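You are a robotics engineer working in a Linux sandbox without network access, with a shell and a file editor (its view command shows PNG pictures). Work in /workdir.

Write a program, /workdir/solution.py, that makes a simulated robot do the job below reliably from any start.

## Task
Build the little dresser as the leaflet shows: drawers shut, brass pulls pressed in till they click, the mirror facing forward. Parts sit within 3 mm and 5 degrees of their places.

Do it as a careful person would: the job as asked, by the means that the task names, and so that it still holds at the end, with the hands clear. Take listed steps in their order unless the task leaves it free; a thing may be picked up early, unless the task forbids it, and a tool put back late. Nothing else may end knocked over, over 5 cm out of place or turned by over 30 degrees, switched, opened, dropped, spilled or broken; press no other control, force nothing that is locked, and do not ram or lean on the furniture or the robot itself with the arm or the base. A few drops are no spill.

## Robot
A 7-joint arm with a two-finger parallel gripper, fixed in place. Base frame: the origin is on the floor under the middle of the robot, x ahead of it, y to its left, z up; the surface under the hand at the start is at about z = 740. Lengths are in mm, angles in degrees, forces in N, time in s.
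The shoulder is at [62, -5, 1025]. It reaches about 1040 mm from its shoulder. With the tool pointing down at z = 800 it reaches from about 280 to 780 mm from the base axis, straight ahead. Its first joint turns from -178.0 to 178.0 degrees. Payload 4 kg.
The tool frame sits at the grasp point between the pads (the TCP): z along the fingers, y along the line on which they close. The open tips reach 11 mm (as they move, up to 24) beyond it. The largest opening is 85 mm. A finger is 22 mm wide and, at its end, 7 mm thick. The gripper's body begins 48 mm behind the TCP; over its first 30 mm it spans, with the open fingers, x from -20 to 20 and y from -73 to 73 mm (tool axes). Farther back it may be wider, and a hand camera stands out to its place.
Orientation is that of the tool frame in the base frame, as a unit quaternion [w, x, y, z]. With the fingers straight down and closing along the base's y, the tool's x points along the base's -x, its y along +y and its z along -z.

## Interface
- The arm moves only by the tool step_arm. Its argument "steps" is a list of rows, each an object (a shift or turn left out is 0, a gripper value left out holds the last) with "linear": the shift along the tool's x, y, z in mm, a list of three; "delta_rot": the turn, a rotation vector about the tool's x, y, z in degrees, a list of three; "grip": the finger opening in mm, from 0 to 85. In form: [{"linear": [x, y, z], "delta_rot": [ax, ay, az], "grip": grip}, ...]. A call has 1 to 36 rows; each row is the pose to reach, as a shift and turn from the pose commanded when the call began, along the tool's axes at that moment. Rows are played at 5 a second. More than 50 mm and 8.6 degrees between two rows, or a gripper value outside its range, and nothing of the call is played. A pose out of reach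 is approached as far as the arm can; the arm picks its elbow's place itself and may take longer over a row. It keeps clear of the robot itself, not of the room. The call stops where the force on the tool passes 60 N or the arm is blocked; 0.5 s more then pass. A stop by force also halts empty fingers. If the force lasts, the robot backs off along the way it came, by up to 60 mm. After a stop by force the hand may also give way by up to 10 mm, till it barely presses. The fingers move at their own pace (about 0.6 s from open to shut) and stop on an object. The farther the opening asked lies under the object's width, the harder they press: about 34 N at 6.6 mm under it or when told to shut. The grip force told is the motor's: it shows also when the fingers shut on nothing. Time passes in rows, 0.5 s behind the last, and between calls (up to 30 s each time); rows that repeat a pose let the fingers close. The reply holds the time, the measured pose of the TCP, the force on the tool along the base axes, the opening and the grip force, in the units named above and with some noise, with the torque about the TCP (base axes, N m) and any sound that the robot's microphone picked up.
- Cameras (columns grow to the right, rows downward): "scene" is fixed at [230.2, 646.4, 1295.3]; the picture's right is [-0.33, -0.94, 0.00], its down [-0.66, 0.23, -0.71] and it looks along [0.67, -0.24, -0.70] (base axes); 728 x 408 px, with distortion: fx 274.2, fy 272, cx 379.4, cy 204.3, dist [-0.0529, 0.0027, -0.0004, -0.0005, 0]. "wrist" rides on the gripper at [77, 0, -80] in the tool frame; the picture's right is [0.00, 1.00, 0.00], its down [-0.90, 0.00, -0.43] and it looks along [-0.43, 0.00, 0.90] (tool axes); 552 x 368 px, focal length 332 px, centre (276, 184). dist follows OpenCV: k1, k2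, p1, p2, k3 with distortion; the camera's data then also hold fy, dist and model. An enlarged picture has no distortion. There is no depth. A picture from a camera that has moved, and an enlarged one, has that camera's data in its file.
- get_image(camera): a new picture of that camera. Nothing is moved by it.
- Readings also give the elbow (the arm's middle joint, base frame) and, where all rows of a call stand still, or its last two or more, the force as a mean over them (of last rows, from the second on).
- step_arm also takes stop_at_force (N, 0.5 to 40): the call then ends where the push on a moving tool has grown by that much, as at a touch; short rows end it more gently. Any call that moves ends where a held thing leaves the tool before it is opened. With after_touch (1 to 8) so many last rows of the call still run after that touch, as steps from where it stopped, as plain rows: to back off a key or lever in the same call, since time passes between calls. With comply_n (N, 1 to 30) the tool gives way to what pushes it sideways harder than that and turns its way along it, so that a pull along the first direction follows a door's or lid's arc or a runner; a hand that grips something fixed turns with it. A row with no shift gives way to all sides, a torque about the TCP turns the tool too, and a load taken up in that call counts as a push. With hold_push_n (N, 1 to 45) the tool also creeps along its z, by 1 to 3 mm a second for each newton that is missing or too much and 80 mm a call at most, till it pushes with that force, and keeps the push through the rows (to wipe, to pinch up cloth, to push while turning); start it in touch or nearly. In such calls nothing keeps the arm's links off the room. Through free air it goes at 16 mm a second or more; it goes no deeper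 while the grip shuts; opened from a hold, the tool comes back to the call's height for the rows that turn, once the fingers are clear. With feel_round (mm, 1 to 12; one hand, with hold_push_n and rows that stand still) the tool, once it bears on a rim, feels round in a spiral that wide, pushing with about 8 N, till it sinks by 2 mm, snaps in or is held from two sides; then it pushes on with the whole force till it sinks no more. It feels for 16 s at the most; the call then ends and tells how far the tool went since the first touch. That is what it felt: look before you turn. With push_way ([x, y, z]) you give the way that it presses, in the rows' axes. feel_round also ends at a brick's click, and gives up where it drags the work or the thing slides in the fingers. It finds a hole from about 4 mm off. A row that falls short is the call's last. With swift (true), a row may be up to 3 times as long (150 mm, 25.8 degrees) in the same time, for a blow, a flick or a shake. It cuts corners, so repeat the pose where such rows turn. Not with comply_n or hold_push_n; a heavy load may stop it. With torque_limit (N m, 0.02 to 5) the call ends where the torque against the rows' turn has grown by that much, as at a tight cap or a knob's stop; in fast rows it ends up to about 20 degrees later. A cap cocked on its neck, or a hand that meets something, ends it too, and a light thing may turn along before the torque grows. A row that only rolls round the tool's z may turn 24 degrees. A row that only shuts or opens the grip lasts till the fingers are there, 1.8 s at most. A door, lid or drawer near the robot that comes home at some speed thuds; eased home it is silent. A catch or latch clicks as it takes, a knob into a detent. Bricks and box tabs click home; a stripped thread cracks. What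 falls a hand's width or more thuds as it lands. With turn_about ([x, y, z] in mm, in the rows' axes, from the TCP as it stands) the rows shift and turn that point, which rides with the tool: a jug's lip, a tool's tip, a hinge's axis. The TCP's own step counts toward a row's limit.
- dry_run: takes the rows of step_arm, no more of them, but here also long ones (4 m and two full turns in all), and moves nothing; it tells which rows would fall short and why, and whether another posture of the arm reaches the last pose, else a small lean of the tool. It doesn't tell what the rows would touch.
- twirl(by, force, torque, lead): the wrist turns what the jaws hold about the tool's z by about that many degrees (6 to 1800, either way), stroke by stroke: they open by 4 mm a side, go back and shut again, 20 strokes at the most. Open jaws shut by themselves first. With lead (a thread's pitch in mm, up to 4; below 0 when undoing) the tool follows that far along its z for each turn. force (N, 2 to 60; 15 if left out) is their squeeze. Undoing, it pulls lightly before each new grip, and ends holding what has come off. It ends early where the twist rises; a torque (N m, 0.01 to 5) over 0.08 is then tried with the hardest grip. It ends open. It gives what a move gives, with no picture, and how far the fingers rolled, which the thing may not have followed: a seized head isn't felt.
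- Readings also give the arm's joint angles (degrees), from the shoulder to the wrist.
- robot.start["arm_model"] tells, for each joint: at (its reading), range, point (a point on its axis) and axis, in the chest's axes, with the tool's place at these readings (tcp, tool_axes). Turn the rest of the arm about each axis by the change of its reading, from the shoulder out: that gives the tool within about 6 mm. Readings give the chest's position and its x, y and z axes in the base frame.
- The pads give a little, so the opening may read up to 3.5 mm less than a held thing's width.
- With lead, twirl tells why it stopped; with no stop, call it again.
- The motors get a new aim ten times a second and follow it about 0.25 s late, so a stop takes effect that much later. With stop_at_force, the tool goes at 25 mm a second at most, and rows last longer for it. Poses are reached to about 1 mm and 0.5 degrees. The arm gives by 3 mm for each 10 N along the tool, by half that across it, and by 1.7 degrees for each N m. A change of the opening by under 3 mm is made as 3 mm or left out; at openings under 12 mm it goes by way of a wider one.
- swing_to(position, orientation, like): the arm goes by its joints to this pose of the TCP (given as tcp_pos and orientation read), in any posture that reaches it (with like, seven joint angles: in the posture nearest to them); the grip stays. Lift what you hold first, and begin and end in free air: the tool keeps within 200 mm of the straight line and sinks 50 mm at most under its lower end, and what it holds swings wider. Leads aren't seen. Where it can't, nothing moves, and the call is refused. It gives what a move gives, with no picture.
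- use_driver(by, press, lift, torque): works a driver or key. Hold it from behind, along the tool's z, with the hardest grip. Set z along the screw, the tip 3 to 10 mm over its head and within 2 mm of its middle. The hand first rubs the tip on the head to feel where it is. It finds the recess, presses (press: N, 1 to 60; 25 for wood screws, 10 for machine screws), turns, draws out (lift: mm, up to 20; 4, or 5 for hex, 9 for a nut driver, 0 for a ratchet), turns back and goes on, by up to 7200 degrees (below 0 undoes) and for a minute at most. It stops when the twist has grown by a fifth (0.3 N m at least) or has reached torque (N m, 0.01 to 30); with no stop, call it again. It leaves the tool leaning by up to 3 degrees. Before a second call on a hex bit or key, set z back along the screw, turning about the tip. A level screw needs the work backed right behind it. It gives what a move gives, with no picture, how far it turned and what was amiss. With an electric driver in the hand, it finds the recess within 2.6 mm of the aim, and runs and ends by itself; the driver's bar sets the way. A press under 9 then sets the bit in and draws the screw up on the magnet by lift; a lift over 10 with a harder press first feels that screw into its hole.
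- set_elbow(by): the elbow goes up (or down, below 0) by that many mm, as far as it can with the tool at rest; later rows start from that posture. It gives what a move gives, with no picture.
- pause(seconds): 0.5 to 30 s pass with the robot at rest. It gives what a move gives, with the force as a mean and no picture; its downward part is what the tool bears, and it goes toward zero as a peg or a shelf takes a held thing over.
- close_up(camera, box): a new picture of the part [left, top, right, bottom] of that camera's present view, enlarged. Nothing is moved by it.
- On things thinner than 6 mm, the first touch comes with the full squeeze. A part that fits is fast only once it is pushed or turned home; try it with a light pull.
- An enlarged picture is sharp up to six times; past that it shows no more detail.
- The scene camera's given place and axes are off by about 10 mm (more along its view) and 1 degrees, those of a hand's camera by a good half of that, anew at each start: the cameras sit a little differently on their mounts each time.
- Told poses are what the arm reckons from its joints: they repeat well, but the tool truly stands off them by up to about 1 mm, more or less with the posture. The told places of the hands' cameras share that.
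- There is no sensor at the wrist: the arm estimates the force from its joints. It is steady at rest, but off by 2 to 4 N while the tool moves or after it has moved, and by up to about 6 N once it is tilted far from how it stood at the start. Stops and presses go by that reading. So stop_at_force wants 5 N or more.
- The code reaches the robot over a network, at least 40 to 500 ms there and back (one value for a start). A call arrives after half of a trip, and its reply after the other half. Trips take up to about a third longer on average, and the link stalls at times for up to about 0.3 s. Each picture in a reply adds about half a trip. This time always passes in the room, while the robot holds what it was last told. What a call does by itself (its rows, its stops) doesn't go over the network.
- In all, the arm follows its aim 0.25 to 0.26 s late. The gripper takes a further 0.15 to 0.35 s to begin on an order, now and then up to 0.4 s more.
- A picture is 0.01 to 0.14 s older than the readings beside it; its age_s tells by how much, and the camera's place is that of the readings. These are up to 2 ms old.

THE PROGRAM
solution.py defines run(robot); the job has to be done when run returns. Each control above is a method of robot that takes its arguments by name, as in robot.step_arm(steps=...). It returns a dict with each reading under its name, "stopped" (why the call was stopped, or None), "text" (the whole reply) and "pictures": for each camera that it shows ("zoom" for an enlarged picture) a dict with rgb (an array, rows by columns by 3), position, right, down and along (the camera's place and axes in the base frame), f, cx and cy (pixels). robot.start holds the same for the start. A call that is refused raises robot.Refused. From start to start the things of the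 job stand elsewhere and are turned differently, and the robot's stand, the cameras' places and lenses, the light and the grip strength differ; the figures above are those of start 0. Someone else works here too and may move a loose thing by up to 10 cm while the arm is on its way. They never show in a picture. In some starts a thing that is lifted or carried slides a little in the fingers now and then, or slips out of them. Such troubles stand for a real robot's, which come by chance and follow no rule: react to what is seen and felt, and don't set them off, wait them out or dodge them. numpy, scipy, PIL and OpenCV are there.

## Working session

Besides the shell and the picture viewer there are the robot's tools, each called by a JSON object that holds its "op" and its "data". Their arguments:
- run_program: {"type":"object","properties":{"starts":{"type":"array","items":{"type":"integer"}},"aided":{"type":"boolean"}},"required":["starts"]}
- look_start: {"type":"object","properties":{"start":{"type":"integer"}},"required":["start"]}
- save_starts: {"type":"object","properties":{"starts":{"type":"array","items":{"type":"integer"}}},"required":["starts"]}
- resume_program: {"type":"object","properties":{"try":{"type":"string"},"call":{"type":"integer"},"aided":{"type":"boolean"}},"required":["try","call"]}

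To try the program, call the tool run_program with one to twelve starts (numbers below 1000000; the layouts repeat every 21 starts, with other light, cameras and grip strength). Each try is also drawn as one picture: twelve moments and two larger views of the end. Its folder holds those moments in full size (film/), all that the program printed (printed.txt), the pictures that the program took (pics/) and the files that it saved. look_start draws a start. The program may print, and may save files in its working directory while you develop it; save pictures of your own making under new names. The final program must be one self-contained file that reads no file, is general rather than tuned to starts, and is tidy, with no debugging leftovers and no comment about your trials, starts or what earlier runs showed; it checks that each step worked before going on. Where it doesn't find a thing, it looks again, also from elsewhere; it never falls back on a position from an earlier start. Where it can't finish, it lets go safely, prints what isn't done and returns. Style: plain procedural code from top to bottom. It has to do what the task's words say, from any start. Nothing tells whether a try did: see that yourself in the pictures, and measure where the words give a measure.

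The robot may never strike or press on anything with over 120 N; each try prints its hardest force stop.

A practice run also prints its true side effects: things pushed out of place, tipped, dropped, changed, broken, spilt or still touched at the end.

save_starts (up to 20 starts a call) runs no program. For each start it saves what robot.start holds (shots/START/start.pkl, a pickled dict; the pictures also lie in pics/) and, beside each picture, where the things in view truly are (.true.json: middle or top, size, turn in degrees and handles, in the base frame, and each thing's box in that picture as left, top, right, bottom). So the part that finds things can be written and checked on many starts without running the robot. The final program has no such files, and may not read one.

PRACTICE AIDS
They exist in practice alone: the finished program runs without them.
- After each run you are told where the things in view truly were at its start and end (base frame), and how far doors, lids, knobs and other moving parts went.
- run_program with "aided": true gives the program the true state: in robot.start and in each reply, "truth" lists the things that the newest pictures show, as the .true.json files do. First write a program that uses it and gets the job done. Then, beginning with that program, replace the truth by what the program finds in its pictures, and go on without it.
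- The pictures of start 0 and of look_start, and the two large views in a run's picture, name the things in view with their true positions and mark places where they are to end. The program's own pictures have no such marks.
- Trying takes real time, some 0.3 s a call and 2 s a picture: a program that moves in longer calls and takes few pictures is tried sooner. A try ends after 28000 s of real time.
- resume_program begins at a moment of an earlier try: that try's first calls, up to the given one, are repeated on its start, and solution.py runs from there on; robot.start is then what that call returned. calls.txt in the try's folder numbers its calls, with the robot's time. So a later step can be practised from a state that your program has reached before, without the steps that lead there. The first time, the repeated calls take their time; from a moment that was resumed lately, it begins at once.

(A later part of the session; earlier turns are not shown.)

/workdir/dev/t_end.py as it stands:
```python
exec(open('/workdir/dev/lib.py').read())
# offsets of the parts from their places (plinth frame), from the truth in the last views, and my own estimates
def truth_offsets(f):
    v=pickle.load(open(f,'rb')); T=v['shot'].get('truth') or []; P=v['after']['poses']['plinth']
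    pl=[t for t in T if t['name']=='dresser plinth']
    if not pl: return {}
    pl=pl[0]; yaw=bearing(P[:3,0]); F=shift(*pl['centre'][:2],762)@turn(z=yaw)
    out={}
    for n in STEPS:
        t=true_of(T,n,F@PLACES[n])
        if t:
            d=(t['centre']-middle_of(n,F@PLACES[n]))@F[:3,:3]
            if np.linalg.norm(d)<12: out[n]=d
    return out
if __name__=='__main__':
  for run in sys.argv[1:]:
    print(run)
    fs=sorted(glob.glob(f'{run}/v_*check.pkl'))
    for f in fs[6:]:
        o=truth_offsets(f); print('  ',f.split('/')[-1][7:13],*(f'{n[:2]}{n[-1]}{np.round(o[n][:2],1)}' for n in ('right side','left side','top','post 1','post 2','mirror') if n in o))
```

{"op": "run_program", "data": {"starts": [105,109,110], "aided": true}}

```text
start 105: the program ran to its end; ended at 594 s after 233 calls; force stops 0; side effects: none; picture: runs/036_start105/film.png
truly, at the start (base frame, mm): dresser plinth middle [467.0, 202.0, 751.0], turned 93.0 degrees; left dresser side middle [593.0, 455.0, 821.0], turned -99.0 degrees; right dresser side middle [584.0, 398.0, 821.0], turned -99.0 degrees; back panel middle [601.0, 526.0, 810.0], turned -9.0 degrees; little drawer middle [344.0, -77.0, 760.0], turned -102.0 degrees; little drawer middle [505.0, -41.0, 760.0], turned -95.0 degrees; little drawer middle [435.0, -303.0, 760.0], turned -168.0 degrees; dresser top middle [370.0, 519.0, 758.0], turned 82.0 degrees; mirror post middle [602.0, -209.0, 793.0], turned -114.0 degrees; mirror post middle [582.0, -254.0, 793.0], turned -114.0 degrees; framed mirror middle [611.0, 585.0, 796.0], turned -9.0 degrees; brass pull middle [617.0, 44.0, 755.0], turned -91.0 degrees; brass pull middle [616.0, 4.0, 755.0], turned -91.0 degrees; brass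 pull middle [615.0, -36.0, 755.0], turned -91.0 degrees; post holder middle [592.0, -232.0, 748.0], turned -114.0 degrees
truly, at the end (base frame, mm): dresser plinth middle [467.0, 202.0, 751.0], turned 93.0 degrees; left dresser side middle [468.0, 116.0, 822.0], turned 93.0 degrees; right dresser side middle [459.0, 289.0, 822.0], turned 93.0 degrees; back panel middle [414.0, 200.0, 825.0], turned -87.0 degrees; little drawer middle [344.0, -77.0, 760.0], turned -102.0 degrees; little drawer middle [505.0, -41.0, 760.0], turned -95.0 degrees; little drawer middle [435.0, -303.0, 760.0], turned -168.0 degrees; dresser top middle [370.0, 519.0, 758.0], turned 82.0 degrees; mirror post middle [602.0, -209.0, 793.0], turned -114.0 degrees; mirror post middle [582.0, -254.0, 793.0], turned -114.0 degrees; framed mirror middle [611.0, 585.0, 796.0], turned -9.0 degrees; knob holder middle [616.0, 4.0, 746.0], turned -91.0 degrees; dresser leaflet middle [792.0, 31.0, 873.0], turned -89.0 degrees; panel rack middle [596.0, 490.0, 750.0], turned -99.0 degrees
At the back: the back slipped out of the fingers.
calls 232 real 909 s

start 109: the program ran to its end; ended at 537 s after 202 calls; force stops 0; side effects: none; picture: runs/036_start109/film.png
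truly, at the start (base frame, mm): dresser plinth middle [285.0, 329.0, 751.0], turned -86.0 degrees; left dresser side middle [192.0, 634.0, 821.0], turned -70.0 degrees; right dresser side middle [211.0, 580.0, 821.0], turned -70.0 degrees; back panel middle [166.0, 701.0, 810.0], turned 20.0 degrees; little drawer middle [435.0, 136.0, 760.0], turned -46.0 degrees; little drawer middle [559.0, 236.0, 760.0], turned -49.0 degrees; little drawer middle [670.0, 36.0, 760.0], turned -120.0 degrees; dresser top middle [31.0, 490.0, 758.0], turned 137.0 degrees; mirror post middle [719.0, 242.0, 793.0], turned -40.0 degrees; mirror post middle [757.0, 211.0, 793.0], turned -40.0 degrees; framed mirror middle [146.0, 757.0, 796.0], turned 20.0 degrees; brass pull middle [560.0, 452.0, 755.0], turned -74.0 degrees; brass pull middle [571.0, 413.0, 755.0], turned -74.0 degrees; brass pull middle [582.0, 375.0, 755.0], turned -74.0 degrees; knob holder middle [571.0, 413.0, 746.0], turned -74.0 degrees; post holder middle [738.0, 227.0, 748.0], turned -40.0 degrees
truly, at the end (base frame, mm): dresser plinth middle [285.0, 329.0, 751.0], turned -86.0 degrees; left dresser side middle [287.0, 242.0, 822.0], turned 94.0 degrees; right dresser side middle [274.0, 415.0, 822.0], turned 94.0 degrees; back panel middle [168.0, 691.0, 810.0], turned -160.0 degrees; little drawer middle [435.0, 136.0, 760.0], turned -46.0 degrees; little drawer middle [559.0, 236.0, 760.0], turned -49.0 degrees; little drawer middle [670.0, 36.0, 760.0], turned -120.0 degrees; dresser top middle [31.0, 490.0, 758.0], turned 137.0 degrees; mirror post middle [719.0, 242.0, 793.0], turned -40.0 degrees; mirror post middle [757.0, 211.0, 793.0], turned -40.0 degrees; framed mirror middle [146.0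, 757.0, 796.0], turned 20.0 degrees; brass pull middle [560.0, 452.0, 755.0], turned -74.0 degrees; brass pull middle [571.0, 413.0, 755.0], turned -74.0 degrees; brass pull middle [582.0, 375.0, 755.0], turned -74.0 degrees; panel rack middle [178.0, 667.0, 750.0], turned -70.0 degrees
At the back: the back slipped out of the fingers.
calls 202 real 818 s

start 110: the program ran to its end; ended at 499 s after 198 calls; force stops 0; side effects: none; picture: runs/036_start110/film.png
truly, at the start (base frame, mm): dresser plinth middle [432.0, -27.0, 751.0], turned 25.0 degrees; left dresser side middle [567.0, 210.0, 821.0], turned -95.0 degrees; right dresser side middle [563.0, 153.0, 821.0], turned -95.0 degrees; back panel middle [571.0, 281.0, 810.0], turned -5.0 degrees; little drawer middle [318.0, -283.0, 760.0], turned -89.0 degrees; little drawer middle [479.0, -275.0, 760.0], turned -97.0 degrees; little drawer middle [465.0, -477.0, 760.0], turned 172.0 degrees; dresser top middle [345.0, 332.0, 758.0], turned 79.0 degrees; mirror post middle [670.0, -283.0, 793.0], turned -60.0 degrees; mirror post middle [695.0, -326.0, 793.0], turned -60.0 degrees; framed mirror middle [576.0, 341.0, 796.0], turned -5.0 degrees; brass pull middle [695.0, -117.0, 755.0], turned -114.0 degrees; brass pull middle [679.0, -154.0, 755.0], turned -114.0 degrees; brass pull middle [662.0, -190.0, 755.0], turned -114.0 degrees; knob holder middle [679.0, -154.0, 746.0], turned -114.0 degrees; post holder middle [683.0, -304.0, 748.0], turned -60.0 degrees
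truly, at the end (base frame, mm): dresser plinth middle [432.0, -27.0, 751.0], turned 25.0 degrees; left dresser side middle [352.0, -60.0, 822.0], turned 25.0 degrees; right dresser side middle [509.0, 14.0, 822.0], turned 25.0 degrees; back panel middle [410.0, 22.0, 825.0], turned 25.0 degrees; little drawer middle [318.0, -283.0, 760.0], turned -89.0 degrees; little drawer middle [479.0, -275.0, 760.0], turned -97.0 degrees; little drawer middle [465.0, -477.0, 760.0], turned 172.0 degrees; dresser top middle [345.0, 332.0, 758.0], turned 79.0 degrees; framed mirror middle [577.0, 339.0, 796.0], turned -5.0 degrees; brass pull middle [695.0, -117.0, 755.0], turned -114.0 degrees; brass pull middle [679.0, -154.0, 755.0], turned -114.0 degrees; brass pull middle [662.0, -190.0, 755.0], turned -114.0 degrees; panel rack middle [568.0, 243.0, 750.0], turned -96.0 degrees; knob holder middle [679.0, -154.0, 746.0], turned -114.0 degrees; dresser leaflet middle [835.0, -98.0, 873.0], turned -90.0 degrees
At the back: the back slipped out of the fingers.
calls 198 real 823 s
```

```bash
cd /workdir; for s in 105 109 110; do echo S$s; grep -E "^(--|##)| push_along " runs/036_start$s/trace.txt | grep -v "along g\|swing_to" | cut -c1-140 | tail -n +4 | head -24; done
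```

```text
S105
-- plan #52 back -6 w6 tool [-50.   0. 120.   0. 165.   0.]  1s
-- inject (0, 60)
## At the back: the back slipped out of the fingers.
-- recover #65 lost ['back'] held None
-- locate #73 back views 1 at [554. 431. 803.] up [ 0.02 -0.78  0.63] share 0.52 e -1.3 -38.5 16.5 -0.2 2s
-- locate #91 back views 4 at [556. 443. 763.] up [-0.  1. -0.] share 0.64 e -0.9 -0.4 -0.8 -0.4 11s
-- locate #112 back views 4 at [556. 443. 762.] up [-0.   -1.    0.01] share 0.55 e 1.2 1.4 -0.9 -0.5 11s
-- plan #121 back -239 w6 tool [-30.   0. 120.   0. 145.   0.]  2s
 #127 push_along [10.4 -0.  38.6] at [566.8, 518.4, 783.8] F [-1  1 -1] w 50.0  
 #128 push_along [ 51.2  -0.  -13.7] at [559.1, 466.1, 783.9] F [ 0 -1  0] w 50.0  
 #129 push_along [-10.4   0.  -38.6] at [559.5, 466.5, 824.2] F [0 0 0] w 50.0  
-- locate #144 back views 3 at [550. 398. 763.] up [ 0.   -1.   -0.02] share 0.65 e -0.4 0.4 0.9 -0.3 6s
-- locate #161 back views 4 at [550. 397. 763.] up [-0. -1.  0.] share 0.71 e -0.4 0.4 0.1 -0.4 11s
-- plan #161 back -39 w6.0 tool [ 36.   0. -12.   0. -15.   0.] rest rack [601. 523. 873.] tilt 180 2s
-- plan #196 back -6 w6 tool [-50.   0. 120.   0. 165.   0.]  1s
-- slid back [ 5.9 -0.   0.3 -0.  -1.8 -0. ]
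-- slid back [ 5.9  0.   3.6 -0.  -0.  -0. ]
## calls 232 real 909 s
S109
-- inject (0, 35)
## At the back: the back slipped out of the fingers.
-- recover #75 lost ['back'] held None
-- locate #92 back views 3 at [200. 628. 763.] up [ 0.01 -1.   -0.01] share 0.65 e 0.3 0.2 2.4 0.7 6s
-- locate #112 back views 4 at [199. 630. 763.] up [-0.   -1.    0.01] share 0.63 e -0.3 -0.0 0.5 0.5 10s
-- plan #121 back -282 w6 tool [ 20.   0. 120. 169.   0.  62.]  1s
 #126 push_along [ 0.  0. 40.] at [96.9, 592.4, 782.4] F [-1  1  0] w 50.1  
 #127 push_along [53.  0.  0.] at [147.0, 610.6, 782.7] F [-3  0 -1] w 50.1  
 #128 push_along [  0.   0. -40.] at [146.2, 610.8, 822.9] F [-1  1  0] w 50.1  
-- locate #143 back views 3 at [241. 646. 763.] up [-0. -1.  0.] share 0.65 e -0.2 0.2 0.4 -0.5 6s
-- locate #163 back views 4 at [241. 646. 763.] up [-0.01  1.   -0.01] share 0.66 e -0.2 -0.1 -0.2 -0.3 10s
-- plan #163 back -36 w6.000000000000022 tool [-69.   0. -11.   0.   0. 180.] rest rack [167. 696. 873.] tilt 180 2s
## calls 202 real 818 s
S110
-- inject (0, 70)
## At the back: the back slipped out of the fingers.
-- recover #65 lost ['back'] held None
-- locate #80 back views 3 at [574. 194. 763.] up [ 0.   -1.   -0.01] share 0.61 e -1.1 0.1 -0.4 0.4 6s
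-- locate #94 back views 4 at [574. 194. 762.] up [ 0.  1. -0.] share 0.63 e 0.8 -0.8 0.1 0.4 10s
-- plan #101 back -231 w6 tool [ 50.   0. 120. 177.  -0. -31.]  2s
 #106 push_along [-0.  0. 40.] at [583.2, 276.0, 781.8] F [-2  1 -1] w 49.9  
 #107 push_along [53.  0.  0.] at [576.8, 223.2, 781.8] F [ 1  2 -1] w 49.9  
 #108 push_along [ -0.   0. -40.] at [577.4, 223.3, 821.7] F [-1  0 -2] w 49.9  
-- locate #122 back views 3 at [568. 149. 761.] up [ 0.   -1.   -0.01] share 0.70 e -0.3 1.8 -0.0 0.3 7s
-- locate #136 back views 4 at [568. 149. 762.] up [-0.    1.   -0.01] share 0.70 e 0.4 -1.2 -0.0 0.4 11s
-- plan #136 back -36 w6.000000000000022 tool [-55.   0. -11.   0.   0. 180.] rest rack [572. 275. 873.] tilt 180 2s
-- plan #168 back -2 w6 tool [ 30.   0. 120. 180.   0.   0.]  1s
## calls 198 real 823 s
```

```bash
cd /workdir; cp -r src dev/src_v8; python3 dev/mk.py plain; grep -n -i -E "drag|truth|open\(|pickle|debug|start [0-9]|trial|TODO" solution.py; sed -n 1,80p solution.py; python3 -m pyflakes solution.py 2>&1 | head; python3 -c "import ast;ast.parse(open('/workdir/solution.py').read())"; cat dev/t_end2.py
```

```text
2629 lines
787:        trials = state.random.normal(size=(1200, 6)) * spread * scale
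788:        trials[:300] *= 0.3
789:        score = -0.5 * (((error + trials) / spread) ** 2).sum(1)
791:            moves = slope @ trials.T
797:        error += trials[np.argsort(-score)[:4]].mean(0)
1083:        trials = jitter(frames, pivot, scale * np.array(spread), 30)
1084:        scores = likeness(name, trials, all_clues, **detail).reshape(-1, 30)
1085:        frames = trials[scores.argmax(1) + 30 * np.arange(len(frames))]
"""Builds the little dresser from its kit, step by step as the leaflet shows.

Every thing of the kit has a model made of boxes.  The hand camera finds the things by their
colours and measures them by their edges; the same boxes keep the arm's ways clear.
Lengths are in mm, angles in degrees, forces in N.  A pose is a 4x4 matrix.
"""
from copy import deepcopy
from functools import cache
from itertools import product
from types import SimpleNamespace

import cv2
import numpy as np
from scipy.optimize import least_squares
from scipy.spatial.transform import Rotation


class Trouble(Exception):
    """A step could not be done."""


class Impasse(Trouble):
    """A trouble that is likely to be the same at the next try."""


# ---------------------------------------------------------------- poses

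def pose(shift=(0, 0, 0), turn=(0, 0, 0)):
    """The pose with this shift and rotation vector."""
    result = np.eye(4)
    result[:3, :3] = cv2.Rodrigues(np.radians(np.asarray(turn, float)))[0]
    result[:3, 3] = shift
    return result


def shift(x=0, y=0, z=0):
    return pose((x, y, z))


def turn(x=0, y=0, z=0):
    return pose(turn=(x, y, z))


def inverse(frame):
    return np.linalg.inv(frame)


def apply(frame, points):
    return np.asarray(points, float) @ frame[:3, :3].T + frame[:3, 3]


def offset(start, end):
    """The shift and rotation vector, in the axes of `start`, that lead from there to `end`."""
    step = inverse(start) @ end
    return np.r_[step[:3, 3], Rotation.from_matrix(step[:3, :3]).as_rotvec(degrees=True)]


def moved(frame, by):
    return frame @ pose(by[:3], by[3:])


def apart(start, end):
    """The distance and the angle between two poses."""
    by = offset(start, end)
    return np.linalg.norm(by[:3]), np.linalg.norm(by[3:])


def bearing(vector):
    return np.degrees(np.arctan2(vector[1], vector[0]))


def downward(heading=0, lean=0):
    """Fingers down, the camera's side towards `heading`, the tips swung that way by `lean`."""
    return turn(z=heading) @ turn(x=180) @ turn(y=lean)


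# ---------------------------------------------------------------- the kit

GREY, GREEN, RED, PALE, PURPLE, BRASS, GLASS = range(7)

python3.13: No module named pyflakes
import sys; argv=sys.argv[1:]; sys.argv=sys.argv[:1]
exec(open('/workdir/dev/t_end.py').read())
for run in sorted(sum([glob.glob(f'runs/{a}_*') for a in argv],[])):
    o={}
    for f in sorted(glob.glob(f'{run}/v_*mirror*.pkl'))[-4:]: o.update(truth_offsets(f))
    if 'mirror' in o:
        w=max(o,key=lambda n:np.linalg.norm(o[n]))
        print(run[-3:],*(f'{n[:2]}{n[-1]}{np.round(o[n],1)}' for n in ('top','post 1','post 2','mirror','drawer 3','pull 3') if n in o),'| worst',w,np.linalg.norm(o[w]).round(1))
```

```bash
cd /workdir; cat src/e_round.py
```

```text
# ---------------------------------------------------------------- looking round

LOOSE = ("plinth", "drawer 1", "drawer 2", "drawer 3", "top", "rack", "post holder", "pull holder",
         "leaflet")
SWEEPS = (np.linspace(-45, 85, 5), np.linspace(-70, 110, 7))


def viewpoint(point, heading, slant, distance):
    """The tool's pose from which the camera looks at a point, `slant` off the vertical."""
    tool = downward(heading, slant + 25.5)
    camera = tool @ MOUNT
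    return shift(*(point - distance * camera[:3, 2] - camera[:3, 3])) @ tool


def views_from(tools, most=99):
    """Views from the first of these poses that the arm can get to."""
    views = []
    for tool in tools:
        if (len(views) < most and posture(tool)[1] > 3
                and room_along(tool[None], obstacles())[0] > 20 and travel(tool)):
            views.append(look())
    return views


def views_of(name, frame, distance, most):
    """A few views from above of a thing at this pose, from ways that differ."""
    point = middle_of(name, frame)
    screens = {other: place for other, place in things_near(point).items()
               if other not in with_riders(name, frame)}
    outward = bearing(point - state.shoulder)
    views, ways = [], []
    for slant, heading in ((-5, 0), *product((-28, 25), (70, -70, 0, 110, -110, 35, -35, 150, -150))):
        tool = viewpoint(point, outward + heading, slant, distance)
        camera = tool @ MOUNT
        if (len(views) < most and all(way @ camera[:3, 2] < 0.93 for way in ways)
                and cast(camera[:3, 3], point[None], screens)[0] > 1 - 60 / distance
                and (found := views_from([tool]))):
            views += found
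            ways.append(camera[:3, 2])
    return views


def keep_above(height):
    """Lifts the hand over a height above the table and keeps it there, since things stand unseen."""
    state.unseen = 0
    if height and apply(state.aim, hand_corners(state.opening))[:, 2].min() < state.table + height + 20:
        plain = shift(*state.aim[:3, 3]) @ downward(bearing(state.aim[:3, 3] - state.shoulder))
        for tool, reach in product((state.aim, plain), (700, 550, 450)):
            if travel(waypoint(tool, state.table + height + 100, reach)):
                break
    state.unseen = height


def sweep(azimuths):
    """Views of the whole table, the near half first."""
    views = []
    for reach, slant, order in ((420, -5, 1), (720, 25, -1)):
        views += views_from([viewpoint(
            apply(turn(z=azimuth), (reach, 0, state.table)) + state.shoulder * (1, 1, 0),
            azimuth, slant, 530) for azimuth in azimuths[::order]])
    return views


def survey():
    """Sweeps the camera over the table until all things of the kit are found."""
    views = []
    for azimuths in SWEEPS:
        views += sweep(azimuths)
        missing = [name for name in LOOSE
                   if name not in state.poses and not find(name, views, state.shoulder, 900)]
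        if not missing:
            break
    if set(missing) - {"leaflet"}:
        raise Trouble(f"not found: {', '.join(missing)}")
    state.unseen = 0
    return views


def find_again(name):
    """Looks for a thing that is no longer where it stood on the table; tells whether it was found."""
    before = state.poses[name]
    middle = middle_of(name, before)
    keep_above(0 if name in STEPS else 180)
    views, found = [], False
    for distance, most, radius in ((480, 1, 150), (540, 3, 300)):
        if not found:
            views += views_of(name, before, distance, most)
            found = bool(views) and find(name, views, middle, radius)
    if found and name == "plinth" and apart(before, state.poses[name])[1] > 90:
        note(name, state.poses[name] @ turn(z=180))
    state.unseen = 0
    return found


def track_down(name, spot):
    """Looks for a part round a spot, from afar and then from near; gives its pose if it shows."""
    distance = 130 + np.linalg.norm(np.ptp(corners_of(name), axis=0))
    keep_above(150)
    views = views_of(name, shift(*spot[:2], state.table + 20) @ shift(*-middle_of(name)),
                     300 + distance / 2, 3)
    guess = None
    for _ in range(3):
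        for stand in STOCK if views and guess is None else ():
            place = state.poses[stand][:3, 3]
            if near(place, spot) and not refine(stand, views, (5, 5, 0.5, 0.1, 0.1, 4)):
                find(stand, views, place, 100)
        frame, share = locate(name, views, spot, guess) if views else (None, 0)
        if frame is None or not -5 < middle_of(name, frame)[2] - state.table < 330:
            break
        if guess is not None and np.linalg.norm(middle_of(name, frame) - spot) < 40:
            return frame if share > 0.3 and len(views) > 1 else None
        spot, guess, state.poses[name], state.unseen = middle_of(name, frame), frame, frame, 0
        close = views_of(name, frame, distance, 4)
        views = close if len(close) > 1 else close + views
        del state.poses[name]
    return None


def likely_spots(name):
    """Where a missing part last was, and then where sweeps over the table show its colours."""
    last = state.lost[name]
    yield last
    for azimuths in SWEEPS:
        keep_above(150)
        found = [patch for view in sweep(azimuths) for patch in patches(name, view)
                 if np.linalg.norm((patch.place - state.shoulder)[:2]) < 950]
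        if "leaflet" in state.poses:
            leaflet = solids(state.poses["leaflet"], boxes_of("leaflet"))
            found = [patch for patch in found if patch.place[2] < state.table + 25
                     or clearance(shift(*patch.place), np.zeros((1, 6)), leaflet)[0] > 12]
        for _ in range(3):
            if found:
                spot = max(found, key=lambda patch: min(patch.area / bulk_of(name), 0.7)
                           - np.linalg.norm(patch.place - last) / 1000).place
                found = [patch for patch in found if np.linalg.norm(patch.place - spot) > 100]
                yield spot


def seek(name):
    """Finds a missing part and notes how it lies."""
    frame = next((frame for frame in (track_down(name, spot) for spot in likely_spots(name))
                  if frame is not None), None)
    state.unseen = 0
    if frame is None:
        raise Impasse(f"the {name} is not to be found")
    del state.lost[name]
    note(name, tidied(name, bedded(name, frame) if name in PANELS else frame))
    if kind_of(name) == "pull" and state.poses[name][2, 2] > 0.9999:
        state.stances[name] = np.eye(4)


def reconcile(views, plinth):
    """Fits the plinth in each view and solves for the arm's errors, twice over.

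    Gives the plinth's pose, and by how many pixels the views still disagree.
    """
    wide, narrow = ((9, 9, 9, 0.8, 0.8, 1.5), (5, 5, 5, 0.8, 0.8, 1)), ((2, 2, 2, 0.5, 0.5, 0.5),)
    for spreads in (wide + narrow, narrow):
        sightings = []
        for view in views:
            frame = plinth
            for spread in spreads:
                frame, share, matches = fit("plinth", frame, [corrected(view)], spread)
            if share > 0.5:
                sightings.append((frame, matches[0]))
        if len(sightings) < max(4, len(views) - 2):
            return plinth, np.inf
        plinth, miss = solve_errors(sightings, resting("plinth", plinth))
    return plinth, miss


def calibrate():
    """Finds the errors of the camera's mount and of the joints, from views all round the plinth."""
    for tolerance in (0.6, 0.9, 1.2):
        plinth = resting("plinth", state.poses["plinth"])
        outward = bearing(plinth[:3, 3] - state.shoulder)
        views = views_from([viewpoint(
            apply(shift(*plinth[:3, 3]) @ turn(z=outward), (x, y, 0)), outward + heading, slant, distance)
            for heading, slant, distance, x, y in (
                (130, 0, 320, 0, 0), (90, -25, 350, 0, -50), (45, 0, 290, -50, 40),
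                (0, 15, 310, 50, -60), (0, -25, 400, 0, 70), (-45, -25, 350, -60, -40),
                (-90, 5, 300, 60, 30), (-130, -15, 330, 0, 0), (-60, -20, 200, -30, -50),
                (0, -20, 190, 50, 40), (60, -20, 200, -40, 50))])
        plinth, miss = reconcile(views, plinth)
        if miss < tolerance:
            state.aim = measured()
            state.pad_middle = np.median([pad_middle(corrected(view)) for view in views])
            return note("plinth", resting("plinth", plinth))
        state.camera_error, state.joint_errors = np.eye(4), np.zeros(7)
        if not find_again("plinth"):
            break
    raise Trouble("the views of the plinth do not agree")


def refine(name, views, spread=(2.5, 2.5, 0.7, 0.15, 0.15, 1)):
    """Measures a thing on the table anew; tells whether it is still about where it was."""
    before = resting(name, state.poses[name])
    frame, share, _ = fit(name, before, views, spread)
    if share < 0.65 and name == "rack":
        frame, share, _ = max((frame, share, None), fit(name, before, views, spread, alone=True),
                              key=lambda result: result[1])
    if share > 0.5:
        note(name, frame)
    return share > 0.5
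```

```bash
cd /workdir; grep -n -w samples src/*.py | head -3; sed -i 's/\btrials\b/draws/g' src/d_sight.py src/dd_loose.py; grep -n -w draws src/*.py; python3 dev/mk.py plain; md5sum solution.py; cp solution.py dev/final_a.py
```

```text
src/d_sight.py:262:        draws = state.random.normal(size=(1200, 6)) * spread * scale
src/d_sight.py:263:        draws[:300] *= 0.3
src/d_sight.py:264:        score = -0.5 * (((error + draws) / spread) ** 2).sum(1)
src/d_sight.py:266:            moves = slope @ draws.T
src/d_sight.py:272:        error += draws[np.argsort(-score)[:4]].mean(0)
src/dd_loose.py:134:        draws = jitter(frames, pivot, scale * np.array(spread), 30)
src/dd_loose.py:135:        scores = likeness(name, draws, all_clues, **detail).reshape(-1, 30)
src/dd_loose.py:136:        frames = draws[scores.argmax(1) + 30 * np.arange(len(frames))]
src/g_job.py:213:    """Opens the fingers and draws the hand back."""
2629 lines
0768dde3f57694866e5bbc207f0fb019  solution.py
```

{"op": "run_program", "data": {"starts": [125,147,148,149,150,151,152,153,154,155,156,157]}}

```text
start 125: the program ran to its end; ended at 1176 s after 488 calls; force stops 0; side effects: none; picture: runs/037_start125/film.png
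truly, at the start (base frame, mm): dresser plinth middle [411.0, 379.0, 751.0], turned 50.0 degrees; left dresser side middle [316.0, 580.0, 821.0], turned -38.0 degrees; right dresser side middle [361.0, 545.0, 821.0], turned -38.0 degrees; back panel middle [258.0, 622.0, 810.0], turned 52.0 degrees; little drawer middle [478.0, 83.0, 760.0], turned -45.0 degrees; little drawer middle [577.0, 217.0, 760.0], turned -42.0 degrees; little drawer middle [702.0, 19.0, 760.0], turned -122.0 degrees; dresser top middle [129.0, 445.0, 758.0], turned 122.0 degrees; mirror post middle [754.0, 268.0, 793.0], turned -38.0 degrees; mirror post middle [793.0, 237.0, 793.0], turned -38.0 degrees; framed mirror middle [211.0, 659.0, 796.0], turned 52.0 degrees; brass pull middle [612.0, 407.0, 755.0], turned -45.0 degrees; brass pull middle [640.0, 378.0, 755.0], turned -45.0 degrees; brass pull middle [668.0, 350.0, 755.0], turned -45.0 degrees; knob holder middle [640.0, 378.0, 746.0], turned -45.0 degrees
truly, at the end (base frame, mm): dresser plinth middle [410.0, 379.0, 751.0], turned 50.0 degrees; left dresser side middle [352.0, 315.0, 822.0], turned 50.0 degrees; right dresser side middle [463.0, 448.0, 822.0], turned 50.0 degrees; back panel middle [369.0, 413.0, 825.0], turned 50.0 degrees; little drawer middle [416.0, 372.0, 866.0], turned 50.0 degrees; little drawer middle [417.0, 372.0, 782.0], turned 50.0 degrees; little drawer middle [418.0, 373.0, 824.0], turned 50.0 degrees; dresser top middle [410.0, 379.0, 908.0], turned 50.0 degrees; mirror post middle [336.0, 349.0, 947.0], turned 50.0 degrees; mirror post middle [426.0, 457.0, 947.0], turned 50.0 degrees; framed mirror middle [382.0, 403.0, 976.0], turned 50.0 degrees; brass pull middle [462.0, 334.0, 783.0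], turned 50.0 degrees; brass pull middle [463.0, 336.0, 825.0], turned 50.0 degrees; brass pull middle [462.0, 334.0, 867.0], turned 50.0 degrees; knob holder middle [641.0, 378.0, 746.0], turned -45.0 degrees; dresser leaflet middle [646.0, 578.0, 873.0], turned -47.0 degrees
The dresser is built.

start 147: the program ran to its end; ended at 1460 s after 609 calls; force stops 0; side effects: none; picture: runs/037_start147/film.png
truly, at the start (base frame, mm): dresser plinth middle [467.0, 202.0, 751.0], turned 93.0 degrees; left dresser side middle [593.0, 455.0, 821.0], turned -99.0 degrees; right dresser side middle [584.0, 398.0, 821.0], turned -99.0 degrees; back panel middle [601.0, 526.0, 810.0], turned -9.0 degrees; little drawer middle [344.0, -77.0, 760.0], turned -102.0 degrees; little drawer middle [505.0, -41.0, 760.0], turned -95.0 degrees; little drawer middle [435.0, -303.0, 760.0], turned -168.0 degrees; dresser top middle [370.0, 519.0, 758.0], turned 82.0 degrees; mirror post middle [602.0, -209.0, 793.0], turned -114.0 degrees; mirror post middle [582.0, -254.0, 793.0], turned -114.0 degrees; framed mirror middle [611.0, 585.0, 796.0], turned -9.0 degrees; brass pull middle [617.0, 44.0, 755.0], turned -91.0 degrees; brass pull middle [616.0, 4.0, 755.0], turned -91.0 degrees; brass pull middle [615.0, -36.0, 755.0], turned -91.0 degrees; knob holder middle [616.0, 4.0, 746.0], turned -91.0 degrees; dresser leaflet middle [792.0, 31.0, 873.0], turned -89.0 degrees
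truly, at the end (base frame, mm): dresser plinth middle [467.0, 202.0, 751.0], turned 93.0 degrees; left dresser side middle [467.0, 116.0, 822.0], turned 93.0 degrees; right dresser side middle [459.0, 289.0, 822.0], turned 93.0 degrees; back panel middle [413.0, 200.0, 825.0], turned 93.0 degrees; little drawer middle [476.0, 202.0, 866.0], turned 93.0 degrees; little drawer middle [476.0, 203.0, 824.0], turned 93.0 degrees; little drawer middle [477.0, 202.0, 782.0], turned 93.0 degrees; dresser top middle [466.0, 203.0, 908.0], turned 93.0 degrees; mirror post middle [426.0, 271.0, 947.0], turned -87.0 degrees; mirror post middle [433.0, 131.0, 947.0], turned -87.0 degrees; framed mirror middle [429.0, 201.0, 976.0], turned 93.0 degrees; brass pull middle [536.0, 205.0, 783.0], turned 93.0 degrees; brass pull middle [535.0, 205.0, 825.0], turned 93.0 degrees; brass pull middle [535.0, 205.0, 867.0], turned 93.0 degrees; dresser leaflet middle [792.0, 31.0, 873.0], turned -89.0 degrees
At the mirror: the mirror met something on its way in.
The dresser is built.

start 148: the program ran to its end; ended at 1310 s after 534 calls; force stops 0; side effects: none; picture: runs/037_start148/film.png
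truly, at the start (base frame, mm): dresser plinth middle [497.0, 19.0, 751.0], turned -81.0 degrees; left dresser side middle [569.0, 271.0, 821.0], turned -103.0 degrees; right dresser side middle [556.0, 215.0, 821.0], turned -103.0 degrees; back panel middle [584.0, 341.0, 810.0], turned -13.0 degrees; little drawer middle [328.0, -227.0, 760.0], turned -82.0 degrees; little drawer middle [507.0, -218.0, 760.0], turned -96.0 degrees; little drawer middle [383.0, -423.0, 760.0], turned 177.0 degrees; dresser top middle [355.0, 272.0, 758.0], turned -92.0 degrees; mirror post middle [630.0, -272.0, 793.0], turned -104.0 degrees; mirror post middle [618.0, -320.0, 793.0], turned -104.0 degrees; framed mirror middle [597.0, 399.0, 796.0], turned -13.0 degrees; brass pull middle [665.0, -126.0, 755.0], turned -96.0 degrees; brass pull middle [661.0, -166.0, 755.0], turned -96.0 degrees; brass pull middle [657.0, -206.0, 755.0], turned -96.0 degrees; post holder middle [624.0, -296.0, 748.0], turned -104.0 degrees; knob holder middle [661.0, -166.0, 746.0], turned -96.0 degrees
truly, at the end (base frame, mm): dresser plinth middle [496.0, 18.0, 751.0], turned -82.0 degrees; left dresser side middle [504.0, -68.0, 822.0], turned 98.0 degrees; right dresser side middle [480.0, 103.0, 822.0], turned 98.0 degrees; back panel middle [443.0, 10.0, 825.0], turned 98.0 degrees; little drawer middle [506.0, 19.0, 866.0], turned 98.0 degrees; little drawer middle [505.0, 19.0, 782.0], turned 98.0 degrees; little drawer middle [505.0, 19.0, 824.0], turned 98.0 degrees; dresser top middle [495.0, 18.0, 908.0], turned 98.0 degrees; mirror post middle [468.0, -57.0, 947.0], turned 98.0 degrees; mirror post middle [448.0, 82.0, 947.0], turned 99.0 degrees; framed mirror middle [458.0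, 13.0, 976.0], turned 98.0 degrees; brass pull middle [564.0, 27.0, 867.0], turned 98.0 degrees; dresser leaflet middle [815.0, -78.0, 873.0], turned -92.0 degrees; knob holder middle [661.0, -166.0, 746.0], turned -96.0 degrees; post holder middle [624.0, -296.0, 748.0], turned -104.0 degrees
The dresser is built.

start 149: the program ran to its end; ended at 1292 s after 543 calls; force stops 0; side effects: none; picture: runs/037_start149/film.png
truly, at the start (base frame, mm): dresser plinth middle [303.0, 479.0, 751.0], turned -136.0 degrees; left dresser side middle [251.0, 694.0, 821.0], turned -49.0 degrees; right dresser side middle [288.0, 651.0, 821.0], turned -49.0 degrees; back panel middle [203.0, 747.0, 810.0], turned 41.0 degrees; little drawer middle [379.0, 246.0, 760.0], turned -44.0 degrees; little drawer middle [499.0, 327.0, 760.0], turned -50.0 degrees; little drawer middle [635.0, 156.0, 760.0], turned -170.0 degrees; dresser top middle [-17.0, 646.0, 758.0], turned 134.0 degrees; mirror post middle [637.0, 406.0, 793.0], turned -53.0 degrees; mirror post middle [667.0, 366.0, 793.0], turned -53.0 degrees; framed mirror middle [163.0, 792.0, 796.0], turned 41.0 degrees; brass pull middle [480.0, 571.0, 755.0], turned -50.0 degrees; brass pull middle [505.0, 540.0, 755.0], turned -50.0 degrees; brass pull middle [531.0, 510.0, 755.0], turned -50.0 degrees; post holder middle [652.0, 386.0, 748.0], turned -53.0 degrees
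truly, at the end (base frame, mm): dresser plinth middle [303.0, 479.0, 751.0], turned -136.0 degrees; right dresser side middle [362.0, 543.0, 822.0], turned 44.0 degrees; little drawer middle [309.0, 473.0, 866.0], turned 44.0 degrees; little drawer middle [309.0, 472.0, 782.0], turned 44.0 degrees; little drawer middle [309.0, 472.0, 824.0], turned 44.0 degrees; dresser top middle [302.0, 479.0, 908.0], turned 44.0 degrees; mirror post middle [326.0, 555.0, 947.0], turned 45.0 degrees; mirror post middle [226.0, 457.0, 947.0], turned -136.0 degrees; framed mirror middle [276.0, 506.0, 976.0], turned 44.0 degrees; brass pull middle [350.0, 430.0, 783.0], turned 44.0 degrees; brass pull middle [350.0, 430.0, 825.0], turned 44.0 degrees; brass pull middle [351.0, 430.0, 867.0], turned 44.0 degrees; knob holder middle [506.0, 541.0, 746.0], turned -50.0 degrees; dresser leaflet middle [674.0, 601.0, 873.0], turned -49.0 degrees; post holder middle [652.0, 386.0, 748.0], turned -53.0 degrees
The dresser is built.

start 150: the program ran to its end; ended at 1323 s after 574 calls; force stops 0; side effects: none; picture: runs/037_start150/film.png
truly, at the start (base frame, mm): dresser plinth middle [249.0, 360.0, 751.0], turned -146.0 degrees; left dresser side middle [222.0, 691.0, 821.0], turned -46.0 degrees; right dresser side middle [261.0, 650.0, 821.0], turned -46.0 degrees; back panel middle [171.0, 741.0, 810.0], turned 44.0 degrees; little drawer middle [359.0, 176.0, 760.0], turned -44.0 degrees; little drawer middle [492.0, 297.0, 760.0], turned -47.0 degrees; little drawer middle [619.0, 68.0, 760.0], turned -149.0 degrees; dresser top middle [62.0, 507.0, 758.0], turned 140.0 degrees; mirror post middle [615.0, 385.0, 793.0], turned -53.0 degrees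; mirror post middle [645.0, 345.0, 793.0], turned -53.0 degrees; framed mirror middle [129.0, 784.0, 796.0], turned 44.0 degrees; brass pull middle [498.0, 497.0, 755.0], turned -52.0 degrees; brass pull middle [523.0, 466.0, 755.0], turned -52.0 degrees; brass pull middle [548.0, 434.0, 755.0], turned -52.0 degrees; panel rack middle [196.0, 715.0, 750.0], turned -46.0 degrees
truly, at the end (base frame, mm): dresser plinth middle [249.0, 360.0, 751.0], turned -146.0 degrees; right dresser side middle [319.0, 411.0, 822.0], turned 34.0 degrees; little drawer middle [255.0, 353.0, 782.0], turned 34.0 degrees; little drawer middle [254.0, 353.0, 866.0], turned 34.0 degrees; little drawer middle [255.0, 353.0, 824.0], turned 34.0 degrees; dresser top middle [249.0, 361.0, 908.0], turned 33.0 degrees; mirror post middle [287.0, 430.0, 947.0], turned -146.0 degrees; mirror post middle [170.0, 353.0, 947.0], turned -147.0 degrees; framed mirror middle [229.0, 391.0, 976.0], turned 33.0 degrees; brass pull middle [288.0, 304.0, 783.0], turned 34.0 degrees; brass pull middle [287.0, 304.0, 825.0], turned 34.0 degrees; brass pull middle [287.0, 303.0, 867.0], turned 34.0 degrees; knob holder middle [523.0, 465.0, 746.0], turned -51.0 degrees
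At the top: the top slipped out of the fingers.
The dresser is built.

start 151: the program ran to its end; ended at 1274 s after 517 calls; force stops 0; side effects: none; picture: runs/037_start151/film.png
truly, at the start (base frame, mm): dresser plinth middle [284.0, 329.0, 751.0], turned -86.0 degrees; left dresser side middle [192.0, 634.0, 821.0], turned -70.0 degrees; right dresser side middle [211.0, 580.0, 821.0], turned -70.0 degrees; back panel middle [166.0, 701.0, 810.0], turned 20.0 degrees; little drawer middle [435.0, 136.0, 760.0], turned -46.0 degrees; little drawer middle [559.0, 237.0, 760.0], turned -49.0 degrees; little drawer middle [670.0, 36.0, 760.0], turned -120.0 degrees; dresser top middle [31.0, 490.0, 758.0], turned 137.0 degrees; mirror post middle [719.0, 243.0, 793.0], turned -40.0 degrees; mirror post middle [757.0, 211.0, 793.0], turned -40.0 degrees; framed mirror middle [146.0, 757.0, 796.0], turned 20.0 degrees; brass pull middle [560.0, 452.0, 755.0], turned -74.0 degrees; brass pull middle [571.0, 413.0, 755.0], turned -74.0 degrees; brass pull middle [581.0, 375.0, 755.0], turned -74.0 degrees; knob holder middle [571.0, 413.0, 746.0], turned -74.0 degrees; post holder middle [738.0, 227.0, 748.0], turned -40.0 degrees
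truly, at the end (base frame, mm): dresser plinth middle [284.0, 329.0, 751.0], turned -86.0 degrees; left dresser side middle [286.0, 242.0, 822.0], turned 94.0 degrees; right dresser side middle [275.0, 416.0, 822.0], turned 94.0 degrees; back panel middle [231.0, 326.0, 825.0], turned 94.0 degrees; little drawer middle [293.0, 331.0, 824.0], turned 94.0 degrees; little drawer middle [294.0, 329.0, 782.0], turned 94.0 degrees; little drawer middle [294.0, 329.0, 866.0], turned 94.0 degrees; dresser top middle [284.0, 329.0, 908.0], turned 94.0 degrees; mirror post middle [251.0, 257.0, 947.0], turned -86.0 degrees; mirror post middle [242.0, 397.0, 947.0], turned -86.0 degrees; framed mirror middle [247.0, 326.0, 976.0], turned 94.0 degrees; brass pull middle [353.0, 333.0, 783.0], turned 94.0 degrees; brass pull middle [352.0, 335.0, 825.0], turned 94.0 degrees; brass pull middle [353.0, 333.0, 867.0], turned 94.0 degrees; knob holder middle [571.0, 413.0, 746.0], turned -75.0 degrees
The dresser is built.

start 152: the program ran to its end; ended at 1562 s after 647 calls; force stops 0; side effects: none; picture: runs/037_start152/film.png
truly, at the start (base frame, mm): dresser plinth middle [432.0, -27.0, 751.0], turned 25.0 degrees; left dresser side middle [567.0, 210.0, 821.0], turned -95.0 degrees; right dresser side middle [563.0, 153.0, 821.0], turned -95.0 degrees; back panel middle [571.0, 281.0, 810.0], turned -5.0 degrees; little drawer middle [318.0, -283.0, 760.0], turned -89.0 degrees; little drawer middle [479.0, -275.0, 760.0], turned -97.0 degrees; little drawer middle [465.0, -477.0, 760.0], turned 172.0 degrees; dresser top middle [345.0, 332.0, 758.0], turned 79.0 degrees; mirror post middle [670.0, -283.0, 793.0], turned -60.0 degrees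; mirror post middle [695.0, -326.0, 793.0], turned -60.0 degrees; framed mirror middle [576.0, 341.0, 796.0], turned -5.0 degrees; brass pull middle [679.0, -154.0, 755.0], turned -114.0 degrees; brass pull middle [662.0, -190.0, 755.0], turned -114.0 degrees
truly, at the end (base frame, mm): dresser plinth middle [432.0, -27.0, 751.0], turned 25.0 degrees; left dresser side middle [352.0, -60.0, 822.0], turned 25.0 degrees; right dresser side middle [509.0, 14.0, 822.0], turned 25.0 degrees; back panel middle [410.0, 22.0, 825.0], turned 25.0 degrees; little drawer middle [435.0, -35.0, 866.0], turned 25.0 degrees; little drawer middle [437.0, -34.0, 782.0], turned 25.0 degrees; little drawer middle [435.0, -35.0, 824.0], turned 25.0 degrees; dresser top middle [432.0, -25.0, 908.0], turned 25.0 degrees; mirror post middle [353.0, -21.0, 947.0], turned -155.0 degrees; mirror post middle [480.0, 38.0, 947.0], turned -155.0 degrees; framed mirror middle [416.0, 8.0, 976.0], turned 25.0 degrees; brass pull middle [462.0, -88.0, 783.0], turned 25.0 degrees; brass pull middle [460.0, -88.0, 825.0], turned 25.0 degrees; brass pull middle [460.0, -88.0, 867.0], turned 25.0 degrees; knob holder middle [679.0, -154.0, 746.0], turned -114.0 degrees
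At the drawer 2: the drawer 2 slipped out of the fingers.
At the drawer 2: the drawer 2 slipped out of the fingers.
At the pull 3: the pull 3 slipped out of the fingers.
The dresser is built.

start 153: the program ran to its end; ended at 737 s after 421 calls; force stops 0; side effects: none; picture: runs/037_start153/film.png
truly, at the start (base frame, mm): dresser plinth middle [551.0, 84.0, 751.0], turned 172.0 degrees; left dresser side middle [574.0, 307.0, 821.0], turned -109.0 degrees; right dresser side middle [555.0, 253.0, 821.0], turned -109.0 degrees; back panel middle [595.0, 375.0, 810.0], turned -19.0 degrees; little drawer middle [360.0, -106.0, 760.0], turned -90.0 degrees; little drawer middle [514.0, -232.0, 760.0], turned -90.0 degrees; little drawer middle [448.0, -424.0, 760.0], turned -163.0 degrees; dresser top middle [348.0, 307.0, 758.0], turned 79.0 degrees; mirror post middle [622.0, -269.0, 793.0], turned -88.0 degrees; mirror post middle [624.0, -319.0, 793.0], turned -88.0 degrees; framed mirror middle [615.0, 432.0, 796.0], turned -19.0 degrees; brass pull middle [626.0, -60.0, 755.0], turned -94.0 degrees; brass pull middle [623.0, -100.0, 755.0], turned -94.0 degrees; brass pull middle [620.0, -140.0, 755.0], turned -94.0 degrees; post holder middle [623.0, -294.0, 748.0], turned -88.0 degrees; knob holder middle [623.0, -100.0, 746.0], turned -94.0 degrees
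truly, at the end (base frame, mm): dresser plinth middle [551.0, 84.0, 751.0], turned 172.0 degrees; left dresser side middle [574.0, 307.0, 821.0], turned -109.0 degrees; right dresser side middle [333.0, 122.0, 814.0], turned 120.0 degrees; back panel middle [595.0, 375.0, 810.0], turned -19.0 degrees; little drawer middle [360.0, -106.0, 760.0], turned -90.0 degrees; little drawer middle [514.0, -232.0, 760.0], turned -90.0 degrees; little drawer middle [448.0, -424.0, 760.0], turned -163.0 degrees; dresser top middle [348.0, 307.0, 758.0], turned 79.0 degrees; framed mirror middle [615.0, 432.0, 796.0], turned -19.0 degrees; brass pull middle [626.0, -60.0, 755.0], turned -94.0 degrees; panel rack middle [583.0, 341.0, 750.0], turned -109.0 degrees
At the right side: the fingers were stopped on their way to the right side.
At the right side: the right side met something on its way in.
At the right side: the right side could not be set down.
At the right side: the right side could not be set down.
At the right side: the right side could not be set down.
At the right side: the right side could not be set down.
At the right side: the right side met something on its way in.
At the right side: the right side met something on its way in.
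At the right side: the fingers were stopped on their way to the right side.
At the right side: the right side met something on its way in.
Stopped, since the right side could not be put in. Not put in: right side, left side, back, drawer 1, drawer 2, drawer 3, top, pull 1, pull 2, pull 3, post 1, post 2, mirror.

start 154: the program ran to its end; ended at 1325 s after 534 calls; force stops 0; side effects: none; picture: runs/037_start154/film.png
truly, at the start (base frame, mm): dresser plinth middle [518.0, 188.0, 751.0], turned 175.0 degrees; left dresser side middle [570.0, 404.0, 821.0], turned -82.0 degrees; right dresser side middle [578.0, 348.0, 821.0], turned -82.0 degrees; back panel middle [558.0, 475.0, 810.0], turned 8.0 degrees; little drawer middle [360.0, -43.0, 760.0], turned -89.0 degrees; little drawer middle [506.0, -28.0, 760.0], turned -90.0 degrees; little drawer middle [385.0, -289.0, 760.0], turned 179.0 degrees; dresser top middle [344.0, 483.0, 758.0], turned -97.0 degrees; mirror post middle [587.0, -166.0, 793.0], turned -123.0 degrees; mirror post middle [560.0, -208.0, 793.0], turned -123.0 degrees; framed mirror middle [550.0, 534.0, 796.0], turned 8.0 degrees; brass pull middle [677.0, 64.0, 755.0], turned -104.0 degrees; brass pull middle [667.0, 25.0, 755.0], turned -104.0 degrees; brass pull middle [657.0, -14.0, 755.0], turned -104.0 degrees; post holder middle [574.0, -187.0, 748.0], turned -123.0 degrees; knob holder middle [667.0, 25.0, 746.0], turned -104.0 degrees
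truly, at the end (base frame, mm): dresser plinth middle [518.0, 188.0, 751.0], turned 175.0 degrees; left dresser side middle [604.0, 177.0, 822.0], turned 175.0 degrees; right dresser side middle [431.0, 191.0, 822.0], turned 175.0 degrees; back panel middle [514.0, 134.0, 825.0], turned 175.0 degrees; little drawer middle [519.0, 197.0, 866.0], turned 175.0 degrees; little drawer middle [520.0, 196.0, 782.0], turned 175.0 degrees; little drawer middle [519.0, 197.0, 824.0], turned 175.0 degrees; dresser top middle [518.0, 187.0, 908.0], turned 176.0 degrees; mirror post middle [445.0, 155.0, 947.0], turned -5.0 degrees; mirror post middle [585.0, 145.0, 947.0], turned -5.0 degrees; framed mirror middle [515.0, 150.0, 976.0], turned 176.0 degrees; brass pull middle [524.0, 255.0, 783.0], turned 175.0 degrees; brass pull middle [523.0, 256.0, 825.0], turned 175.0 degrees; brass pull middle [524.0, 256.0, 867.0], turned 175.0 degrees; knob holder middle [667.0, 24.0, 746.0], turned -105.0 degrees; dresser leaflet middle [823.0, 236.0, 873.0], turned -93.0 degrees
The dresser is built.

start 155: the program ran to its end; ended at 1248 s after 478 calls; force stops 0; side effects: none; picture: runs/037_start155/film.png
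truly, at the start (base frame, mm): dresser plinth middle [566.0, 59.0, 751.0], turned 176.0 degrees; left dresser side middle [586.0, 248.0, 821.0], turned -84.0 degrees; right dresser side middle [592.0, 191.0, 821.0], turned -84.0 degrees; back panel middle [576.0, 319.0, 810.0], turned 6.0 degrees; little drawer middle [340.0, -138.0, 760.0], turned -83.0 degrees; little drawer middle [490.0, -193.0, 760.0], turned -87.0 degrees; little drawer middle [388.0, -383.0, 760.0], turned 168.0 degrees; dresser top middle [367.0, 287.0, 758.0], turned -100.0 degrees; mirror post middle [696.0, -310.0, 793.0], turned -124.0 degrees; mirror post middle [668.0, -352.0, 793.0], turned -124.0 degrees; framed mirror middle [570.0, 379.0, 796.0], turned 6.0 degrees; brass pull middle [671.0, -143.0, 755.0], turned -113.0 degrees; brass pull middle [655.0, -180.0, 755.0], turned -113.0 degrees; brass pull middle [640.0, -217.0, 755.0], turned -113.0 degrees; panel rack middle [580.0, 283.0, 750.0], turned -84.0 degrees
truly, at the end (base frame, mm): dresser plinth middle [566.0, 59.0, 751.0], turned 176.0 degrees; left dresser side middle [480.0, 69.0, 822.0], turned -4.0 degrees; little drawer middle [566.0, 50.0, 866.0], turned -4.0 degrees; little drawer middle [566.0, 50.0, 782.0], turned -4.0 degrees; little drawer middle [566.0, 50.0, 824.0], turned -4.0 degrees; dresser top middle [567.0, 60.0, 908.0], turned -4.0 degrees; mirror post middle [499.0, 102.0, 947.0], turned -4.0 degrees; mirror post middle [639.0, 92.0, 947.0], turned -4.0 degrees; framed mirror middle [569.0, 96.0, 976.0], turned -4.0 degrees; brass pull middle [562.0, -9.0, 783.0], turned -4.0 degrees; brass pull middle [561.0, -9.0, 825.0], turned -4.0 degrees; brass pull middle [562.0, -9.0, 867.0], turned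 -4.0 degrees; dresser leaflet middle [830.0, 52.0, 873.0], turned -92.0 degrees; knob holder middle [655.0, -181.0, 746.0], turned -113.0 degrees
The dresser is built.

start 156: the program ran to its end; ended at 1260 s after 506 calls; force stops 0; side effects: none; picture: runs/037_start156/film.png
truly, at the start (base frame, mm): dresser plinth middle [455.0, -28.0, 751.0], turned -74.0 degrees; left dresser side middle [556.0, 212.0, 821.0], turned -92.0 degrees; right dresser side middle [555.0, 156.0, 821.0], turned -92.0 degrees; back panel middle [556.0, 284.0, 810.0], turned -2.0 degrees; little drawer middle [326.0, -275.0, 760.0], turned -88.0 degrees; little drawer middle [494.0, -275.0, 760.0], turned -87.0 degrees; little drawer middle [454.0, -477.0, 760.0], turned -165.0 degrees; dresser top middle [332.0, 230.0, 758.0], turned -88.0 degrees; mirror post middle [675.0, -339.0, 793.0], turned -85.0 degrees; mirror post middle [680.0, -388.0, 793.0], turned -85.0 degrees; framed mirror middle [558.0, 344.0, 796.0], turned -2.0 degrees; brass pull middle [604.0, -119.0, 755.0], turned -99.0 degrees; brass pull middle [598.0, -159.0, 755.0], turned -99.0 degrees; brass pull middle [592.0, -198.0, 755.0], turned -99.0 degrees; knob holder middle [598.0, -159.0, 746.0], turned -99.0 degrees; dresser leaflet middle [814.0, -58.0, 873.0], turned -91.0 degrees
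truly, at the end (base frame, mm): dresser plinth middle [455.0, -28.0, 751.0], turned -74.0 degrees; left dresser side middle [474.0, -113.0, 822.0], turned 106.0 degrees; right dresser side middle [428.0, 54.0, 822.0], turned 106.0 degrees; back panel middle [403.0, -42.0, 825.0], turned 106.0 degrees; little drawer middle [464.0, -25.0, 782.0], turned 106.0 degrees; little drawer middle [464.0, -27.0, 824.0], turned 106.0 degrees; dresser top middle [454.0, -28.0, 908.0], turned 106.0 degrees; mirror post middle [437.0, -105.0, 947.0], turned 106.0 degrees; mirror post middle [400.0, 29.0, 947.0], turned 106.0 degrees; framed mirror middle [419.0, -38.0, 976.0], turned 106.0 degrees; knob holder middle [598.0, -158.0, 746.0], turned -98.0 degrees; dresser leaflet middle [814.0, -58.0, 873.0], turned -91.0 degrees
The dresser is built.

start 157: the program ran to its end; ended at 1078 s after 487 calls; force stops 0; side effects: none; picture: runs/037_start157/film.png
truly, at the start (base frame, mm): dresser plinth middle [283.0, 408.0, 751.0], turned 40.0 degrees; left dresser side middle [210.0, 646.0, 821.0], turned -39.0 degrees; right dresser side middle [254.0, 610.0, 821.0], turned -39.0 degrees; back panel middle [153.0, 690.0, 810.0], turned 51.0 degrees; little drawer middle [409.0, 164.0, 760.0], turned -48.0 degrees; little drawer middle [512.0, 264.0, 760.0], turned -38.0 degrees; little drawer middle [620.0, 125.0, 760.0], turned -136.0 degrees; dresser top middle [41.0, 512.0, 758.0], turned -51.0 degrees; mirror post middle [663.0, 302.0, 793.0], turned -61.0 degrees; mirror post middle [687.0, 258.0, 793.0], turned -61.0 degrees; framed mirror middle [107.0, 728.0, 796.0], turned 51.0 degrees; brass pull middle [491.0, 468.0, 755.0], turned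 -45.0 degrees; brass pull middle [519.0, 439.0, 755.0], turned -45.0 degrees; brass pull middle [547.0, 411.0, 755.0], turned -45.0 degrees; knob holder middle [519.0, 439.0, 746.0], turned -45.0 degrees; post holder middle [675.0, 280.0, 748.0], turned -61.0 degrees
truly, at the end (base frame, mm): dresser plinth middle [283.0, 408.0, 751.0], turned 40.0 degrees; right dresser side middle [347.0, 466.0, 822.0], turned 40.0 degrees; little drawer middle [289.0, 401.0, 824.0], turned 40.0 degrees; little drawer middle [289.0, 401.0, 782.0], turned 40.0 degrees; little drawer middle [289.0, 401.0, 866.0], turned 40.0 degrees; dresser top middle [283.0, 409.0, 908.0], turned 40.0 degrees; mirror post middle [205.0, 392.0, 947.0], turned 40.0 degrees; mirror post middle [314.0, 482.0, 947.0], turned 40.0 degrees; framed mirror middle [260.0, 437.0, 976.0], turned 40.0 degrees; brass pull middle [327.0, 356.0, 783.0], turned 40.0 degrees; brass pull middle [327.0, 355.0, 825.0], turned 40.0 degrees; brass pull middle [327.0, 355.0, 867.0], turned 40.0 degrees; knob holder middle [518.0, 440.0, 746.0], turned -45.0 degrees; dresser leaflet middle [659.0, 542.0, 873.0], turned -42.0 degrees
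The dresser is built.
```

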